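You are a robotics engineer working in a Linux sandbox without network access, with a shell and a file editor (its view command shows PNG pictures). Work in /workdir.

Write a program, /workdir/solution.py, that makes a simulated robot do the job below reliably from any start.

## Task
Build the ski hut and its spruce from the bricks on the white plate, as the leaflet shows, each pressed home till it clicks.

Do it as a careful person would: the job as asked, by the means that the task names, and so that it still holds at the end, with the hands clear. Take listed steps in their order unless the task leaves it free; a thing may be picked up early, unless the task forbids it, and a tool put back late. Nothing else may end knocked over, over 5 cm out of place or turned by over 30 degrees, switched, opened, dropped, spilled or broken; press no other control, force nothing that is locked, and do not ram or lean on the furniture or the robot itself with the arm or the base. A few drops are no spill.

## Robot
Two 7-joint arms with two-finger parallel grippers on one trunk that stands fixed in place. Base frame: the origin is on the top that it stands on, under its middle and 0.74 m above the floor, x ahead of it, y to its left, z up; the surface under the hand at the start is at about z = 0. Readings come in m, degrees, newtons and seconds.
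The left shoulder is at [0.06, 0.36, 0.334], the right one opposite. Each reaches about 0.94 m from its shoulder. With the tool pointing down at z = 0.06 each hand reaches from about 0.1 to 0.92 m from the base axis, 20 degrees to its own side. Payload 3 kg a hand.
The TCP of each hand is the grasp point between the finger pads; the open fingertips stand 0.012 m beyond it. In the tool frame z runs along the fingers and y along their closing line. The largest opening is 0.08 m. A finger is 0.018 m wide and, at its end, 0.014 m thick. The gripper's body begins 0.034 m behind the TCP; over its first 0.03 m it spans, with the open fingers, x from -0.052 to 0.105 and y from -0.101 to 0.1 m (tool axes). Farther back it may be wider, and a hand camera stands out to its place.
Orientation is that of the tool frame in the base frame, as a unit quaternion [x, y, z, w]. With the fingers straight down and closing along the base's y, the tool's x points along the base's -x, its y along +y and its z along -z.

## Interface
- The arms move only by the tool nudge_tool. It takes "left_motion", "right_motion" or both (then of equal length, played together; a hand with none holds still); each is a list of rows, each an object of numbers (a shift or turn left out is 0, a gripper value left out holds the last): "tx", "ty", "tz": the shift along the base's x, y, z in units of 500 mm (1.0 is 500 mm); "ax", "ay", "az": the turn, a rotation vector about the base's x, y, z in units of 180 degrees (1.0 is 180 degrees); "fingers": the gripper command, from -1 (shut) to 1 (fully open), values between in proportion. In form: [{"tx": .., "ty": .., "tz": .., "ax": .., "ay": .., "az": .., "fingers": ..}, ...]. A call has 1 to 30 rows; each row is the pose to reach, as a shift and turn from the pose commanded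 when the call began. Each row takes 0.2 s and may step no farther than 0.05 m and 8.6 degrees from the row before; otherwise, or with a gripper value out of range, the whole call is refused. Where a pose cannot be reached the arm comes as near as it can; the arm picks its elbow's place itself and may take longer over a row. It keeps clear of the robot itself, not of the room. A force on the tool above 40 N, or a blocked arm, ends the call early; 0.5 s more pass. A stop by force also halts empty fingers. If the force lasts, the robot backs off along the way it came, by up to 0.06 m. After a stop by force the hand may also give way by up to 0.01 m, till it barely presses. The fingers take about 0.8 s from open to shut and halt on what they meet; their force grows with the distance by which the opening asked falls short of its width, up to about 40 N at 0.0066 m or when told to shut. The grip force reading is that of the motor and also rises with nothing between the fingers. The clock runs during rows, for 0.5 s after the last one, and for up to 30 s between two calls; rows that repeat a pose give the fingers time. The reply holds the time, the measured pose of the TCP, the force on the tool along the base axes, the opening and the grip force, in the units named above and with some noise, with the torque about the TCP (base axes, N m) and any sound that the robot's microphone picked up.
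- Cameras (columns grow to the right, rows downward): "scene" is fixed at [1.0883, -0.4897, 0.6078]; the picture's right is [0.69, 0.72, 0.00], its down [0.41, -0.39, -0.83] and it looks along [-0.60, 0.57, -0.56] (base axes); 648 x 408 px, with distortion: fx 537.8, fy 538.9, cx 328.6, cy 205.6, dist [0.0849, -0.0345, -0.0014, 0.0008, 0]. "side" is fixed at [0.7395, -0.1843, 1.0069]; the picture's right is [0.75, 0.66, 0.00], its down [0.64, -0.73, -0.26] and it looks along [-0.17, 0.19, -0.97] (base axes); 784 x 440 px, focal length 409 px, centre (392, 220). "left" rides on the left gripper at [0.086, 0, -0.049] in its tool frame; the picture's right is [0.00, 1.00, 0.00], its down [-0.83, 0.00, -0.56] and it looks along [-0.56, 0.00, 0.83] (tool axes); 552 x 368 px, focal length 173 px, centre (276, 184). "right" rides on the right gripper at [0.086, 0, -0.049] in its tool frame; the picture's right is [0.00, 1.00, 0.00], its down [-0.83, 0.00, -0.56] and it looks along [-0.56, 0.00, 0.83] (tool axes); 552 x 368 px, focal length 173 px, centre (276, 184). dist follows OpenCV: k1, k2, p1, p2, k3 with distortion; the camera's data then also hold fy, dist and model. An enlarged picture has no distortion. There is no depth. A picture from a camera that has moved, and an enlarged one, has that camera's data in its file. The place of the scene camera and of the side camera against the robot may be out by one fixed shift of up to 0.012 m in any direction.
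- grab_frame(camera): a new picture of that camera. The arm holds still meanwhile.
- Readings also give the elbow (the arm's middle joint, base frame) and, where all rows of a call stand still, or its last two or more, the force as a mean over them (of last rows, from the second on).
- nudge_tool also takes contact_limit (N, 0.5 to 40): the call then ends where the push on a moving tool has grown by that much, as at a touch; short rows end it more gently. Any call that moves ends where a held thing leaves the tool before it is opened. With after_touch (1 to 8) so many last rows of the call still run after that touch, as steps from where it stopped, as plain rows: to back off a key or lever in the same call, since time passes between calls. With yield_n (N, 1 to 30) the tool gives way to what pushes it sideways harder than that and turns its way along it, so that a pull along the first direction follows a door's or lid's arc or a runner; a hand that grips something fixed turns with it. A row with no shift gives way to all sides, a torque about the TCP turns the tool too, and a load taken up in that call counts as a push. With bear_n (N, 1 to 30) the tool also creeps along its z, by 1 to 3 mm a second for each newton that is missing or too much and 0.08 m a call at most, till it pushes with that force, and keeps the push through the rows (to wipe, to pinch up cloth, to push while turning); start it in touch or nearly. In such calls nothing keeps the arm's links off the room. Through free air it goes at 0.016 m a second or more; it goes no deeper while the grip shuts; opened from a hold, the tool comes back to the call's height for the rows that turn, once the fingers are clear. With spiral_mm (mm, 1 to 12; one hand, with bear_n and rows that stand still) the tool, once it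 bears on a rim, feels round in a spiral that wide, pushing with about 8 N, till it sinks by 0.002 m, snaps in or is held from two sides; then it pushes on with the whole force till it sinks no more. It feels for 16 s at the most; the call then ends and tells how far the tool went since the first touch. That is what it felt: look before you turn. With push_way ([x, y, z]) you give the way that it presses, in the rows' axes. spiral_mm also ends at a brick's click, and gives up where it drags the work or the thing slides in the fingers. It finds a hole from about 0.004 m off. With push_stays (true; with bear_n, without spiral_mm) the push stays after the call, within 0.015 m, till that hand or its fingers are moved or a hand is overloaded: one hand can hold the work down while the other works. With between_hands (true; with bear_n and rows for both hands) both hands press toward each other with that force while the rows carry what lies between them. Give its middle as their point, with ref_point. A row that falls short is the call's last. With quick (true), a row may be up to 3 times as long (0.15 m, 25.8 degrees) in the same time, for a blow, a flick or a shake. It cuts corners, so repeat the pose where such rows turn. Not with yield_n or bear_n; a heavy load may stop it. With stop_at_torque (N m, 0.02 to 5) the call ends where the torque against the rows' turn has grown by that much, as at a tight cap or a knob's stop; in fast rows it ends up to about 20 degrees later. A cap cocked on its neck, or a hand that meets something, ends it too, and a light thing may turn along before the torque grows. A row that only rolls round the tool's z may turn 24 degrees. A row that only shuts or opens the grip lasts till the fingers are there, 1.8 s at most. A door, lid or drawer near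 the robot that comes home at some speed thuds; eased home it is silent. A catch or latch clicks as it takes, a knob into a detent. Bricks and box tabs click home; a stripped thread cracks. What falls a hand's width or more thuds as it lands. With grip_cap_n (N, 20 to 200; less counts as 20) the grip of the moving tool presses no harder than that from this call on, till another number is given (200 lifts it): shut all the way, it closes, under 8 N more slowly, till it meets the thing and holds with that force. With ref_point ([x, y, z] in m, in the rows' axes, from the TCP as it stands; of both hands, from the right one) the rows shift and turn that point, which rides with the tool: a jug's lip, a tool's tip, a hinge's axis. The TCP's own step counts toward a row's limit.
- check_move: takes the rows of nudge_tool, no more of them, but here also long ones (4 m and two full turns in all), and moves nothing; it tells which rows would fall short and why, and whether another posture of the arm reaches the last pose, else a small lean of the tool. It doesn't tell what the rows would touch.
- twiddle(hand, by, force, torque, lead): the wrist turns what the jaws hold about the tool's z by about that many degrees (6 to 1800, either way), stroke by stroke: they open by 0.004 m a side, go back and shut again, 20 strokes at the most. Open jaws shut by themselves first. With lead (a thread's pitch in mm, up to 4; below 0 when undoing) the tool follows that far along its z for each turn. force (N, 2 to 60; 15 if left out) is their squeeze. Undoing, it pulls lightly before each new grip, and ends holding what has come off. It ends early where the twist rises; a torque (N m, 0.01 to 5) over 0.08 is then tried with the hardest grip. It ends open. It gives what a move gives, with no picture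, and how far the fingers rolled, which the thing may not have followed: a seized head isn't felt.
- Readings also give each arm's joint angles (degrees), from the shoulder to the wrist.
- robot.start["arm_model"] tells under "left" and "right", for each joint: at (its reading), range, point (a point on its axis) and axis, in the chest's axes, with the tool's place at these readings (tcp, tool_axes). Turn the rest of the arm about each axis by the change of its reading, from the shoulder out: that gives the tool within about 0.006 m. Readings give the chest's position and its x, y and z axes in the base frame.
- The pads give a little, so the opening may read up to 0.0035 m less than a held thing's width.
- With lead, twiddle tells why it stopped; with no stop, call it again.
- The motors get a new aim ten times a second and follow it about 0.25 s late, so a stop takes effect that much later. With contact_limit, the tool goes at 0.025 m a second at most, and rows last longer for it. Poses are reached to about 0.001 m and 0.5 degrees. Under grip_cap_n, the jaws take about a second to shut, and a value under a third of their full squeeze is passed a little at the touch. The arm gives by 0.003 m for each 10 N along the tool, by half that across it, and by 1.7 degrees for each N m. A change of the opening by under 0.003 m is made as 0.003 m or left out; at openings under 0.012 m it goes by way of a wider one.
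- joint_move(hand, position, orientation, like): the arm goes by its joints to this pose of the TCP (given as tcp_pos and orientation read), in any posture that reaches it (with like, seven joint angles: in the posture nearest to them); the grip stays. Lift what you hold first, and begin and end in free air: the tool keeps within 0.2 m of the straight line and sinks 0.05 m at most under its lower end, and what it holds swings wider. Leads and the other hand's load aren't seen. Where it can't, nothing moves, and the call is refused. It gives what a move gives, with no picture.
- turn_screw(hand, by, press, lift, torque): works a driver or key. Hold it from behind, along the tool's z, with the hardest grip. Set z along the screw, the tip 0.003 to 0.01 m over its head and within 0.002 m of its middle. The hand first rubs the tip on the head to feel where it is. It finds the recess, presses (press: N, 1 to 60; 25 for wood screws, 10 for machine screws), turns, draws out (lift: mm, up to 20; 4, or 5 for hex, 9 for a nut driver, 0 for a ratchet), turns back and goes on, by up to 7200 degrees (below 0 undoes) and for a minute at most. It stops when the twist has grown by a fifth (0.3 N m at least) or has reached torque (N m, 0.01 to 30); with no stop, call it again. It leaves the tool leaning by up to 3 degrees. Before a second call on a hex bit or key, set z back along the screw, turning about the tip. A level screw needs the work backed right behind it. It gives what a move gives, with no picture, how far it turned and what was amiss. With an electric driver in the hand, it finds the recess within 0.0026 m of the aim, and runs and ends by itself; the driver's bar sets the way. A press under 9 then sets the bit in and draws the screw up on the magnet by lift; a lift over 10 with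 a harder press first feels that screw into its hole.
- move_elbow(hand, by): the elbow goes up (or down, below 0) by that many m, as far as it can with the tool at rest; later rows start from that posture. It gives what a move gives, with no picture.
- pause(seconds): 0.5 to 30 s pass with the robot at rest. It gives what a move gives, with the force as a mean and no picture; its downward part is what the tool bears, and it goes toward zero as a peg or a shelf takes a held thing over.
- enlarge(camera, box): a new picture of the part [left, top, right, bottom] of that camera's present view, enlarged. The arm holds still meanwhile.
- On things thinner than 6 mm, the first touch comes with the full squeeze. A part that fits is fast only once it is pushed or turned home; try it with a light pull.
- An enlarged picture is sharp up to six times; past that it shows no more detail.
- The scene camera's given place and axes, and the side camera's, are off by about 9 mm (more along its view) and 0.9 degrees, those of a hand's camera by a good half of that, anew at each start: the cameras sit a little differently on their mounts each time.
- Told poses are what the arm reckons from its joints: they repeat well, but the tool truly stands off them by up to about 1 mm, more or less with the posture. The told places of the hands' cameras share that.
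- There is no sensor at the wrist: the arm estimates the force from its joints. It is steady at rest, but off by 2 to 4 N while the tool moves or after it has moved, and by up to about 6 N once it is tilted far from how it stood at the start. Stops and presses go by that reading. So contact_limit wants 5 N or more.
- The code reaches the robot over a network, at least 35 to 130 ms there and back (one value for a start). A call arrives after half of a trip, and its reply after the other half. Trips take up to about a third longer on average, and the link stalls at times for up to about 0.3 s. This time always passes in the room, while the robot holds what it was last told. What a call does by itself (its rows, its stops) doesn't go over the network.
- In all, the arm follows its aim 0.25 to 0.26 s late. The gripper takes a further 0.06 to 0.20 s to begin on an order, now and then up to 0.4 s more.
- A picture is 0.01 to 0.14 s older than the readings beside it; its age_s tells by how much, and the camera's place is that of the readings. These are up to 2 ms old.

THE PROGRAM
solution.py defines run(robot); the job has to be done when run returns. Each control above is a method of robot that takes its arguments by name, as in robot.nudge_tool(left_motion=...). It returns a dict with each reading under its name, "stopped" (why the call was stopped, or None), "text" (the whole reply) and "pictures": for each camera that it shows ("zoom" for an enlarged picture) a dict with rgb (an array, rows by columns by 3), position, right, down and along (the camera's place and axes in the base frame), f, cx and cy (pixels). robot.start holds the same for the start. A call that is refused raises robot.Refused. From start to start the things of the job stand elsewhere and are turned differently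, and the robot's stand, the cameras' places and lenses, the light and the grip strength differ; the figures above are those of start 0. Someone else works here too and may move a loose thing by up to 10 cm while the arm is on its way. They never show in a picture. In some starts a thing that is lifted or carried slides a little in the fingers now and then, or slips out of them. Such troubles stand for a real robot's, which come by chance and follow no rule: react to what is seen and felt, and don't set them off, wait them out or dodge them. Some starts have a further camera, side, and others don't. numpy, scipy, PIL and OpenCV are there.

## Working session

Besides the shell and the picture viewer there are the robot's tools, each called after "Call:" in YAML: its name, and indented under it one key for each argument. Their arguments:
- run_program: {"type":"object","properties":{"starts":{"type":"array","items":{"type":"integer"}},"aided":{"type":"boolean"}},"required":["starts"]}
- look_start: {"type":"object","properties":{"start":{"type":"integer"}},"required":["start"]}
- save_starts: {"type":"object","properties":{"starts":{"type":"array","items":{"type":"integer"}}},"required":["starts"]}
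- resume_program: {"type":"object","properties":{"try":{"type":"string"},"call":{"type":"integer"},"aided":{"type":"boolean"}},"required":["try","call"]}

Start 0 reads:
time_s: 0.0
left_tcp_pos: [0.5525, 0.2643, 0.2935]
left_orientation: [0.0, 1.0, 0.0, 0.0]
left_wrist_force: [0.0, 0.0, 0.0]
left_moment: [0.0, 0.0, 0.0]
left_opening: 0.0799
left_grasp_force: 0.1
left_joint angles: [5.7, -5.3, 5.2, 130.7, 0.6, 54.5, 10.5]
left_elbow: [0.1117, 0.3469, 0.6558]
right_tcp_pos: [0.5161, -0.1786, 0.3265]
right_orientation: [0.0, 1.0, 0.0, 0.0]
right_wrist_force: [0.0, 0.0, 0.0]
right_moment: [0.0, 0.0, 0.0]
right_opening: 0.0799
right_grasp_force: 0.1
right_joint angles: [16.4, -9.3, 5.1, 130.0, 1.0, 59.2, 20.9]
right_elbow: [0.0869, -0.3442, 0.6591]
chest position: [0.0, -0.0001, 0.334]
chest axes: [[1.0, 0.0, 0.0], [0.0, 1.0, 0.0], [0.0, 0.0, 1.0]]
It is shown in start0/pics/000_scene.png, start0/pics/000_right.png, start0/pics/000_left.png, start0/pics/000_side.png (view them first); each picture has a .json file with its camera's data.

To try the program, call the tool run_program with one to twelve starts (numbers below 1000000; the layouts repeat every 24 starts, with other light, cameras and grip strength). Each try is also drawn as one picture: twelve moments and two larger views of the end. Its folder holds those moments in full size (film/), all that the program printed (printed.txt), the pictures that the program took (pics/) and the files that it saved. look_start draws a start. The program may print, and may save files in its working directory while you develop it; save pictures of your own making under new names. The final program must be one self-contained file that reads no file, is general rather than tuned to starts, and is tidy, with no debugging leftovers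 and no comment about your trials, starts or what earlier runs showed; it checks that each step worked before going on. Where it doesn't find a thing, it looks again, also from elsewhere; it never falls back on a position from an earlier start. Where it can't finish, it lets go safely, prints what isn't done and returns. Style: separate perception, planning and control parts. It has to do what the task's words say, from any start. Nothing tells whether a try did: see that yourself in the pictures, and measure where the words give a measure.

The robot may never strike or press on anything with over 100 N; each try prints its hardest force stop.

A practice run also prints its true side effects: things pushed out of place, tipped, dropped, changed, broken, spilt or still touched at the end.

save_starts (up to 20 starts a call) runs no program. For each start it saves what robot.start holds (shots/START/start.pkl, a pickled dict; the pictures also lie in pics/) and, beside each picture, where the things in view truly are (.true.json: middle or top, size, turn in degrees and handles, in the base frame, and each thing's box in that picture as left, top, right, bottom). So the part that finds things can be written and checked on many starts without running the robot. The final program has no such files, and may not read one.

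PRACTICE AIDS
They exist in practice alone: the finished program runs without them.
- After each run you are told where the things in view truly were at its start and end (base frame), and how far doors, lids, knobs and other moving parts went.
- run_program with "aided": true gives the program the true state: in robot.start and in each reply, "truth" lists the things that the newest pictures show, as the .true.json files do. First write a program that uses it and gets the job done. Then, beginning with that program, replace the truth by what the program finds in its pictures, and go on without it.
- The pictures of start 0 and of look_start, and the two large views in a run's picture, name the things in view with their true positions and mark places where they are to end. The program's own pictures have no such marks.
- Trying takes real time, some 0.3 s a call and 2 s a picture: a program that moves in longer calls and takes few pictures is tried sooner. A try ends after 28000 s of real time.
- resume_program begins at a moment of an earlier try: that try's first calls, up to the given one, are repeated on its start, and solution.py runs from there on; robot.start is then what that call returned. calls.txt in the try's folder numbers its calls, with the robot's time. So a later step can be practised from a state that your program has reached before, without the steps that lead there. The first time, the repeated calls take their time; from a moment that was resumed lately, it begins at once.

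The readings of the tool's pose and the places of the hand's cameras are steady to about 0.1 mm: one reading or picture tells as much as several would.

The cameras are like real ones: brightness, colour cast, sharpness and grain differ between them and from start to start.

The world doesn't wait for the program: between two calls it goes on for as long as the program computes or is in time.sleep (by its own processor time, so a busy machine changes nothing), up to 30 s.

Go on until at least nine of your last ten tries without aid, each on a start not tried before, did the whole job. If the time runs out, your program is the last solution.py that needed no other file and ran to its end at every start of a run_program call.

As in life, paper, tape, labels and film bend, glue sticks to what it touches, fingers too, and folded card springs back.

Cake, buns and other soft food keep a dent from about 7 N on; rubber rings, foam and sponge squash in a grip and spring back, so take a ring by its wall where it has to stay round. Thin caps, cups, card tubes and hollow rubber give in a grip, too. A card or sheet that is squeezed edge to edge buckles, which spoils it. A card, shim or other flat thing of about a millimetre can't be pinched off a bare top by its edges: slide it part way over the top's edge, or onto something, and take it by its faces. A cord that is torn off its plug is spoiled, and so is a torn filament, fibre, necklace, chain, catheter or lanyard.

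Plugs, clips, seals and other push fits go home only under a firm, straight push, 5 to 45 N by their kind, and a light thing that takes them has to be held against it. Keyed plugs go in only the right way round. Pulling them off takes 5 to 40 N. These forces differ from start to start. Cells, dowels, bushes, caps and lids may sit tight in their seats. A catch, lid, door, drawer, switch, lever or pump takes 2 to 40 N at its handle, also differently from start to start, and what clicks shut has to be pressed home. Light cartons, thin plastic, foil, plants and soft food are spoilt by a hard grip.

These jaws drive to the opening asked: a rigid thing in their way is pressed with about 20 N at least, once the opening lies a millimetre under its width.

```bash
cd /workdir; ls -laR . | head -50; for f in start0/pics/*.json; do echo $f; cat $f; echo; done
```

```text
.:
total 16
drwxr-xr-x  4 agent agent 4096 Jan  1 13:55 .
drwxr-xr-x 22 root  root  4096 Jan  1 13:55 ..
drwxr-xr-x  2 agent agent 4096 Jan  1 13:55 pics
drwxr-xr-x  3 agent agent 4096 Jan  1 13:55 start0

./pics:
total 8
drwxr-xr-x 2 agent agent 4096 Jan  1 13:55 .
drwxr-xr-x 4 agent agent 4096 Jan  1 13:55 ..

./start0:
total 12
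drwxr-xr-x 3 agent agent 4096 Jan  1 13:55 .
drwxr-xr-x 4 agent agent 4096 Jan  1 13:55 ..
drwxr-xr-x 2 agent agent 4096 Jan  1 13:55 pics

./start0/pics:
total 1864
drwxr-xr-x 2 agent agent   4096 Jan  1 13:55 .
drwxr-xr-x 3 agent agent   4096 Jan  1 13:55 ..
-rw-r--r-- 1 agent agent    190 Jan  1  1970 000_left.json
-rw-r--r-- 1 agent agent 346149 Jan  1  1970 000_left.png
-rw-r--r-- 1 agent agent    194 Jan  1  1970 000_right.json
-rw-r--r-- 1 agent agent 379673 Jan  1  1970 000_right.png
-rw-r--r-- 1 agent agent    277 Jan  1  1970 000_scene.json
-rw-r--r-- 1 agent agent 440092 Jan  1  1970 000_scene.png
-rw-r--r-- 1 agent agent    196 Jan  1  1970 000_side.json
-rw-r--r-- 1 agent agent 709964 Jan  1  1970 000_side.png
start0/pics/000_left.json
{"position": [0.4667, 0.2648, 0.3428], "right": [0.0, 1.0, 0.0004], "down": [0.8272, -0.0003, 0.562], "along": [0.562, 0.0003, -0.8272], "f": 172.7, "cx": 276.0, "cy": 184.0, "age_s": 0.052}
start0/pics/000_right.json
{"position": [0.4301, -0.1787, 0.3764], "right": [-0.0009, 1.0, 0.0002], "down": [0.827, 0.0006, 0.5623], "along": [0.5623, 0.0006, -0.827], "f": 172.7, "cx": 276.0, "cy": 184.0, "age_s": 0.044}
start0/pics/000_scene.json
{"position": [1.0883, -0.4897, 0.6078], "right": [0.6896, 0.7242, 0.0], "down": [0.4068, -0.3874, -0.8273], "along": [-0.5991, 0.5705, -0.5618], "f": 537.8, "cx": 328.6, "cy": 205.6, "fy": 538.9, "dist": [0.0849, -0.0345, -0.0014, 0.0008, 0], "model": "radial", "age_s": 0.047}
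start0/pics/000_side.json
{"position": [0.7395, -0.1843, 1.0069], "right": [0.752, 0.6592, 0.0], "down": [0.6373, -0.727, -0.2556], "along": [-0.1685, 0.1922, -0.9668], "f": 408.7, "cx": 392.0, "cy": 220.0, "age_s": 0.031}
```

View /workdir/start0/pics/000_scene.png

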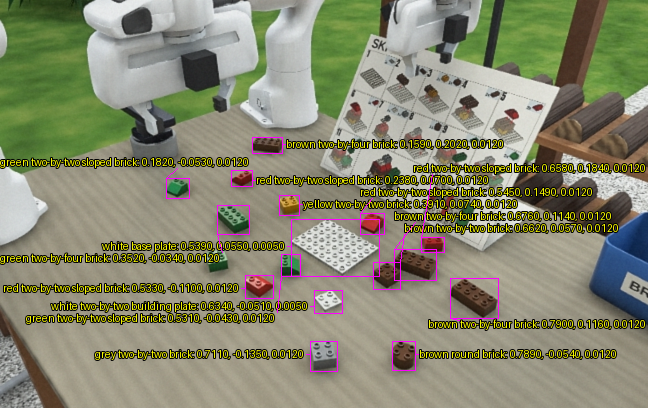

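View /workdir/start0/pics/000_right.png

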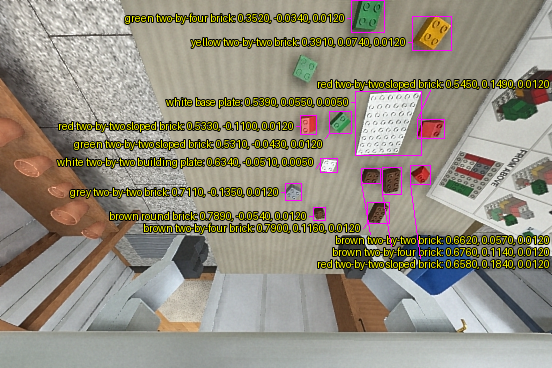

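View /workdir/start0/pics/000_left.png

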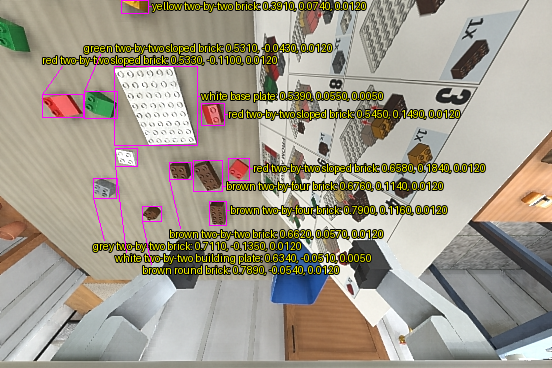

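View /workdir/start0/pics/000_side.png

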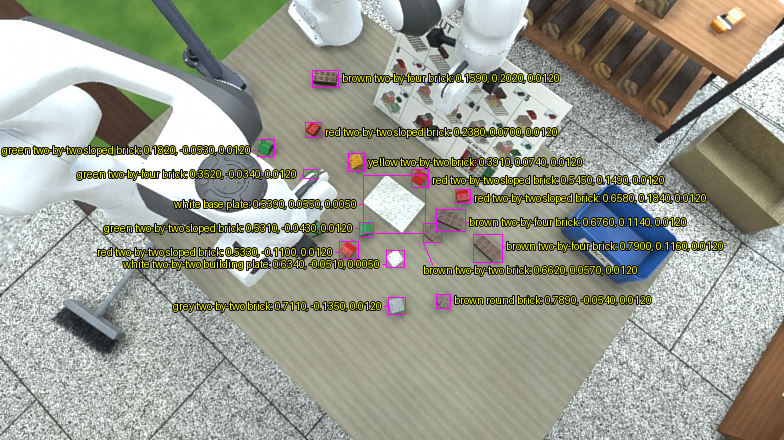

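Call:
save_starts:
  starts: [0,1,2,3,4,5,6,7,8,9,10,11,12,13,14,15,16,17,18,19]

```text
shots/0: start.pkl, pics/000_scene.true.json, pics/000_right.true.json, pics/000_left.true.json, pics/000_side.true.json
shots/1: start.pkl, pics/000_scene.true.json, pics/000_right.true.json, pics/000_left.true.json, pics/000_side.true.json
shots/2: start.pkl, pics/000_scene.true.json, pics/000_right.true.json, pics/000_left.true.json, pics/000_side.true.json
shots/3: start.pkl, pics/000_scene.true.json, pics/000_right.true.json, pics/000_left.true.json, pics/000_side.true.json
shots/4: start.pkl, pics/000_scene.true.json, pics/000_right.true.json, pics/000_left.true.json, pics/000_side.true.json
shots/5: start.pkl, pics/000_scene.true.json, pics/000_right.true.json, pics/000_left.true.json, pics/000_side.true.json
shots/6: start.pkl, pics/000_scene.true.json, pics/000_right.true.json, pics/000_left.true.json, pics/000_side.true.json
shots/7: start.pkl, pics/000_scene.true.json, pics/000_right.true.json, pics/000_left.true.json, pics/000_side.true.json
shots/8: start.pkl, pics/000_scene.true.json, pics/000_right.true.json, pics/000_left.true.json, pics/000_side.true.json
shots/9: start.pkl, pics/000_scene.true.json, pics/000_right.true.json, pics/000_left.true.json, pics/000_side.true.json
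shots/10: start.pkl, pics/000_scene.true.json, pics/000_right.true.json, pics/000_left.true.json, pics/000_side.true.json
shots/11: start.pkl, pics/000_scene.true.json, pics/000_right.true.json, pics/000_left.true.json, pics/000_side.true.json
shots/12: start.pkl, pics/000_scene.true.json, pics/000_right.true.json, pics/000_left.true.json, pics/000_side.true.json
shots/13: start.pkl, pics/000_scene.true.json, pics/000_right.true.json, pics/000_left.true.json, pics/000_side.true.json
shots/14: start.pkl, pics/000_scene.true.json, pics/000_right.true.json, pics/000_left.true.json, pics/000_side.true.json
shots/15: start.pkl, pics/000_scene.true.json, pics/000_right.true.json, pics/000_left.true.json, pics/000_side.true.json
shots/16: start.pkl, pics/000_scene.true.json, pics/000_right.true.json, pics/000_left.true.json, pics/000_side.true.json
shots/17: start.pkl, pics/000_scene.true.json, pics/000_right.true.json, pics/000_left.true.json, pics/000_side.true.json
shots/18: start.pkl, pics/000_scene.true.json, pics/000_right.true.json, pics/000_left.true.json, pics/000_side.true.json
shots/19: start.pkl, pics/000_scene.true.json, pics/000_right.true.json, pics/000_left.true.json, pics/000_side.true.json
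```

```bash
cd /workdir; nproc; free -g; python3 -c "import cv2,scipy,numpy,PIL,sys;print(cv2.__version__,scipy.__version__,numpy.__version__,PIL.__version__,sys.version)"; pip list 2>/dev/null
```

```text
2
               total        used        free      shared  buff/cache   available
Mem:               3           0           3           0           0           3
Swap:              0           0           0
4.12.0 1.16.1 2.3.5 12.3.0 3.13.15 (main, Aug  5 2026, 12:25:43) [GCC 15.3.0]
```

```bash
cd /workdir; ls shots/0 shots/0/pics; cat shots/0/pics/000_side.true.json; python3 -c "
import pickle
d=pickle.load(open('shots/0/start.pkl','rb'))
for k,v in d.items():
    if k=='pictures':
        for c,p in v.items(): print(c,{a:(b if a!='rgb' else b.shape) for a,b in p.items()})
    else: print(k,v)
"
```

```text
shots/0:
pics
start.pkl

shots/0/pics:
000_left.json
000_left.png
000_left.true.json
000_right.json
000_right.png
000_right.true.json
000_scene.json
000_scene.png
000_scene.true.json
000_side.json
000_side.png
000_side.true.json
{"time_s": 0.0, "things": [{"name": "white base plate", "centre": [0.539, 0.055, 0.005], "size": [0.128, 0.096, 0.011], "yaw": -178.0, "tilt": 0, "foot_top_z": [0.0, 0.011], "box": [363, 175, 425, 233]}, {"name": "brown two-by-four brick", "centre": [0.79, 0.116, 0.012], "size": [0.064, 0.032, 0.023], "yaw": -4.0, "tilt": 0, "foot_top_z": [0.0, 0.023], "box": [473, 234, 502, 262]}, {"name": "brown two-by-two brick", "centre": [0.662, 0.057, 0.012], "size": [0.032, 0.032, 0.023], "yaw": -3.0, "tilt": 0, "foot_top_z": [0.0, 0.023], "box": [423, 223, 441, 242]}, {"name": "yellow two-by-two brick", "centre": [0.391, 0.074, 0.012], "size": [0.032, 0.032, 0.023], "yaw": 158.0, "tilt": 0, "foot_top_z": [0.0, 0.023], "box": [348, 153, 364, 171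]}, {"name": "brown two-by-four brick", "centre": [0.159, 0.202, 0.012], "size": [0.064, 0.032, 0.023], "yaw": -146.0, "tilt": 0, "foot_top_z": [0.0, 0.023], "box": [312, 70, 338, 87]}, {"name": "brown two-by-four brick", "centre": [0.676, 0.114, 0.012], "size": [0.064, 0.032, 0.023], "yaw": -164.0, "tilt": 0, "foot_top_z": [0.0, 0.023], "box": [436, 209, 465, 231]}, {"name": "red two-by-two sloped brick", "centre": [0.533, -0.11, 0.012], "size": [0.032, 0.032, 0.023], "yaw": 96.0, "tilt": 0, "foot_top_z": [0.0, 0.023], "box": [339, 241, 358, 258]}, {"name": "red two-by-two sloped brick", "centre": [0.238, 0.07, 0.012], "size": [0.032, 0.032, 0.023], "yaw": -172.0, "tilt": 0, "foot_top_z": [0.0, 0.023], "box": [305, 122, 321, 137]}, {"name": "red two-by-two sloped brick", "centre": [0.545, 0.149, 0.012], "size": [0.032, 0.032, 0.023], "yaw": -83.0, "tilt": 0, "foot_top_z": [0.0, 0.023], "box": [411, 169, 428, 187]}, {"name": "red two-by-two sloped brick", "centre": [0.658, 0.184, 0.012], "size": [0.032, 0.032, 0.023], "yaw": 139.0, "tilt": 0, "foot_top_z": [0.0, 0.023], "box": [455, 189, 470, 203]}, {"name": "grey two-by-two brick", "centre": [0.711, -0.135, 0.012], "size": [0.032, 0.032, 0.023], "yaw": 147.0, "tilt": 0, "foot_top_z": [0.0, 0.023], "box": [388, 297, 405, 314]}, {"name": "white two-by-two building plate", "centre": [0.634, -0.051, 0.005], "size": [0.032, 0.032, 0.011], "yaw": -12.0, "tilt": 0, "foot_top_z": [0.0, 0.011], "box": [386, 250, 404, 267]}, {"name": "brown round brick", "centre": [0.789, -0.054, 0.012], "size": [0.032, 0.032, 0.023], "yaw": 108.0, "tilt": 0, "foot_top_z": [0.0, 0.023], "box": [436, 294, 450, 308]}, {"name": "green two-by-four brick", "centre": [0.352, -0.034, 0.012], "size": [0.064, 0.032, 0.023], "yaw": 174.0, "tilt": 0, "foot_top_z":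 [0.0, 0.023], "box": [303, 169, 317, 178]}, {"name": "green two-by-two sloped brick", "centre": [0.182, -0.053, 0.012], "size": [0.032, 0.032, 0.023], "yaw": -77.0, "tilt": 0, "foot_top_z": [0.0, 0.023], "box": [257, 139, 274, 156]}, {"name": "green two-by-two sloped brick", "centre": [0.531, -0.043, 0.012], "size": [0.032, 0.032, 0.023], "yaw": 50.0, "tilt": 0, "foot_top_z": [0.0, 0.023], "box": [359, 222, 373, 237]}]}stopped None
text time_s: 0.0
left_tcp_pos: [0.5525, 0.2643, 0.2935]
left_orientation: [0.0, 1.0, 0.0, 0.0]
left_wrist_force: [0.0, 0.0, 0.0]
left_moment: [0.0, 0.0, 0.0]
left_opening: 0.0799
left_grasp_force: 0.1
left_joint angles: [5.7, -5.3, 5.2, 130.7, 0.6, 54.5, 10.5]
left_elbow: [0.1117, 0.3469, 0.6558]
right_tcp_pos: [0.5161, -0.1786, 0.3265]
right_orientation: [0.0, 1.0, 0.0, 0.0]
right_wrist_force: [0.0, 0.0, 0.0]
right_moment: [0.0, 0.0, 0.0]
right_opening: 0.0799
right_grasp_force: 0.1
right_joint angles: [16.4, -9.3, 5.1, 130.0, 1.0, 59.2, 20.9]
right_elbow: [0.0869, -0.3442, 0.6591]
chest position: [0.0, -0.0001, 0.334]
chest axes: [[1.0, 0.0, 0.0], [0.0, 1.0, 0.0], [0.0, 0.0, 1.0]]
time_s 0.0
left_tcp_pos [0.5525, 0.2643, 0.2935]
left_orientation [0.0, 1.0, 0.0, 0.0]
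left_wrist_force [0.0, 0.0, 0.0]
left_moment [0.0, 0.0, 0.0]
left_opening 0.0799
left_grasp_force 0.1
left_joint angles [5.7, -5.3, 5.2, 130.7, 0.6, 54.5, 10.5]
left_elbow [0.1117, 0.3469, 0.6558]
right_tcp_pos [0.5161, -0.1786, 0.3265]
right_orientation [0.0, 1.0, 0.0, 0.0]
right_wrist_force [0.0, 0.0, 0.0]
right_moment [0.0, 0.0, 0.0]
right_opening 0.0799
right_grasp_force 0.1
right_joint angles [16.4, -9.3, 5.1, 130.0, 1.0, 59.2, 20.9]
right_elbow [0.0869, -0.3442, 0.6591]
chest position [0.0, -0.0001, 0.334]
chest axes [[1.0, 0.0, 0.0], [0.0, 1.0, 0.0], [0.0, 0.0, 1.0]]
scene {'position': array([ 1.0883, -0.4897,  0.6078]), 'right': array([0.6896, 0.7242, 0.    ]), 'down': array([ 0.4068, -0.3874, -0.8273]), 'along': array([-0.5991,  0.5705, -0.5618]), 'f': 537.8, 'cx': 328.6, 'cy': 205.6, 'fy': 538.9, 'dist': array([ 0.0849, -0.0345, -0.0014,  0.0008,  0.    ]), 'model': 'radial', 'age_s': 0.047, 'rgb': (408, 648, 3)}
right {'position': array([ 0.4301, -0.1787,  0.3764]), 'right': array([-9.e-04,  1.e+00,  2.e-04]), 'down': array([8.270e-01, 6.000e-04, 5.623e-01]), 'along': array([ 5.623e-01,  6.000e-04, -8.270e-01]), 'f': 172.7, 'cx': 276.0, 'cy': 184.0, 'age_s': 0.044, 'rgb': (368, 552, 3)}
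left {'position': array([0.4667, 0.2648, 0.3428]), 'right': array([0.e+00, 1.e+00, 4.e-04]), 'down': array([ 8.272e-01, -3.000e-04,  5.620e-01]), 'along': array([ 5.620e-01,  3.000e-04, -8.272e-01]), 'f': 172.7, 'cx': 276.0, 'cy': 184.0, 'age_s': 0.052, 'rgb': (368, 552, 3)}
side {'position': array([ 0.7395, -0.1843,  1.0069]), 'right': array([0.752 , 0.6592, 0.    ]), 'down': array([ 0.6373, -0.727 , -0.2556]), 'along': array([-0.1685,  0.1922, -0.9668]), 'f': 408.7, 'cx': 392.0, 'cy': 220.0, 'age_s': 0.031, 'rgb': (440, 784, 3)}
arm_model {'left': {'at': [5.73, -5.27, 5.18, 130.74, 0.58, 54.53, 10.53], 'range': [[-164.0, 164.0], [-99.0, 99.0], [-164.0, 164.0], [6.0, 174.0], [-164.0, 164.0], [-33.0, 179.0], [-209.0, 119.0]], 'point': [[0.06, 0.36, 0.0], [0.06, 0.36, 0.0], [0.0311, 0.3629, 0.3147], [0.1118, 0.3473, 0.3222], [0.4661, 0.2805, 0.1665], [0.4661, 0.2805, 0.1665], [0.5526, 0.2644, 0.0595]], 'axis': [[0.0, 0.0, -1.0], [0.0998, 0.995, 0.0], [0.0914, -0.0092, -0.9958], [0.1888, 0.982, 0.0083], [-0.8005, 0.149, 0.5805], [0.1831, 0.9831, 0.0001], [0.0003, -0.0001, 1.0]], 'slides': [False, False, False, False, False, False, False], 'tcp': [0.5525, 0.2644, -0.0405], 'tool_axes': [[-1.0, 0.0003, 0.0003], [0.0003, 1.0, 0.0001], [-0.0003, 0.0001, -1.0]]}, 'right': {'at': [16.4, -9.28, 5.13, 130.01, 0.98, 59.21, 20.91], 'range': [[-164.0, 164.0], [-99.0, 99.0], [-164.0, 164.0], [6.0, 174.0], [-164.0, 164.0], [-33.0, 179.0], [-209.0, 119.0]], 'point': [[0.06, -0.36, 0.0], [0.06, -0.36, 0.0], [0.0111, -0.3744, 0.3119], [0.0868, -0.3444, 0.3252], [0.4338, -0.21, 0.1996], [0.4338, -0.21, 0.1996], [0.5161, -0.1785, 0.0927]], 'axis': [[0.0, 0.0, 1.0], [-0.2823, 0.9593, 0.0], [-0.1548, -0.0455, 0.9869], [-0.3657, 0.9306, -0.0144], [0.8024, 0.3074, -0.5115], [-0.3576, 0.9339, 0.0003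], [0.0003, 0.0004, -1.0]], 'slides': [False, False, False, False, False, False, False], 'tcp': [0.5161, -0.1784, -0.0073], 'tool_axes': [[-1.0, -0.0007, -0.0003], [-0.0007, 1.0, 0.0004], [0.0003, 0.0004, -1.0]]}}
```

Call:
save_starts:
  starts: [20,21,22,23]

```text
shots/20: start.pkl, pics/000_scene.true.json, pics/000_right.true.json, pics/000_left.true.json, pics/000_side.true.json
shots/21: start.pkl, pics/000_scene.true.json, pics/000_right.true.json, pics/000_left.true.json, pics/000_side.true.json
shots/22: start.pkl, pics/000_scene.true.json, pics/000_right.true.json, pics/000_left.true.json, pics/000_side.true.json
shots/23: start.pkl, pics/000_scene.true.json, pics/000_right.true.json, pics/000_left.true.json, pics/000_side.true.json
```

```bash
cd /workdir; mkdir -p v; cat > mont.py <<'E'
import sys
from PIL import Image, ImageDraw
def mont(files,out,cols=3,scale=1.0,labels=None):
    ims=[Image.open(f).convert('RGB') if isinstance(f,str) else Image.fromarray(f) for f in files]
    w=max(i.width for i in ims);h=max(i.height for i in ims)
    w=int(w*scale);h=int(h*scale)
    rows=(len(ims)+cols-1)//cols
    M=Image.new('RGB',(w*cols,h*rows))
    for k,i in enumerate(ims):
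        i=i.resize((int(i.width*scale),int(i.height*scale)),Image.LANCZOS)
        if labels: ImageDraw.Draw(i).text((3,3),str(labels[k]),fill=(255,0,255))
        M.paste(i,((k%cols)*w,(k//cols)*h))
    M.save(out)
E
python3 -c "
from mont import *
mont([f'shots/{i}/pics/000_scene.png' for i in range(12)],'v/a.png',3,1,list(range(12)))
mont([f'shots/{i}/pics/000_scene.png' for i in range(12,24)],'v/b.png',3,1,list(range(12,24)))
"
```

```text
(no output)
```

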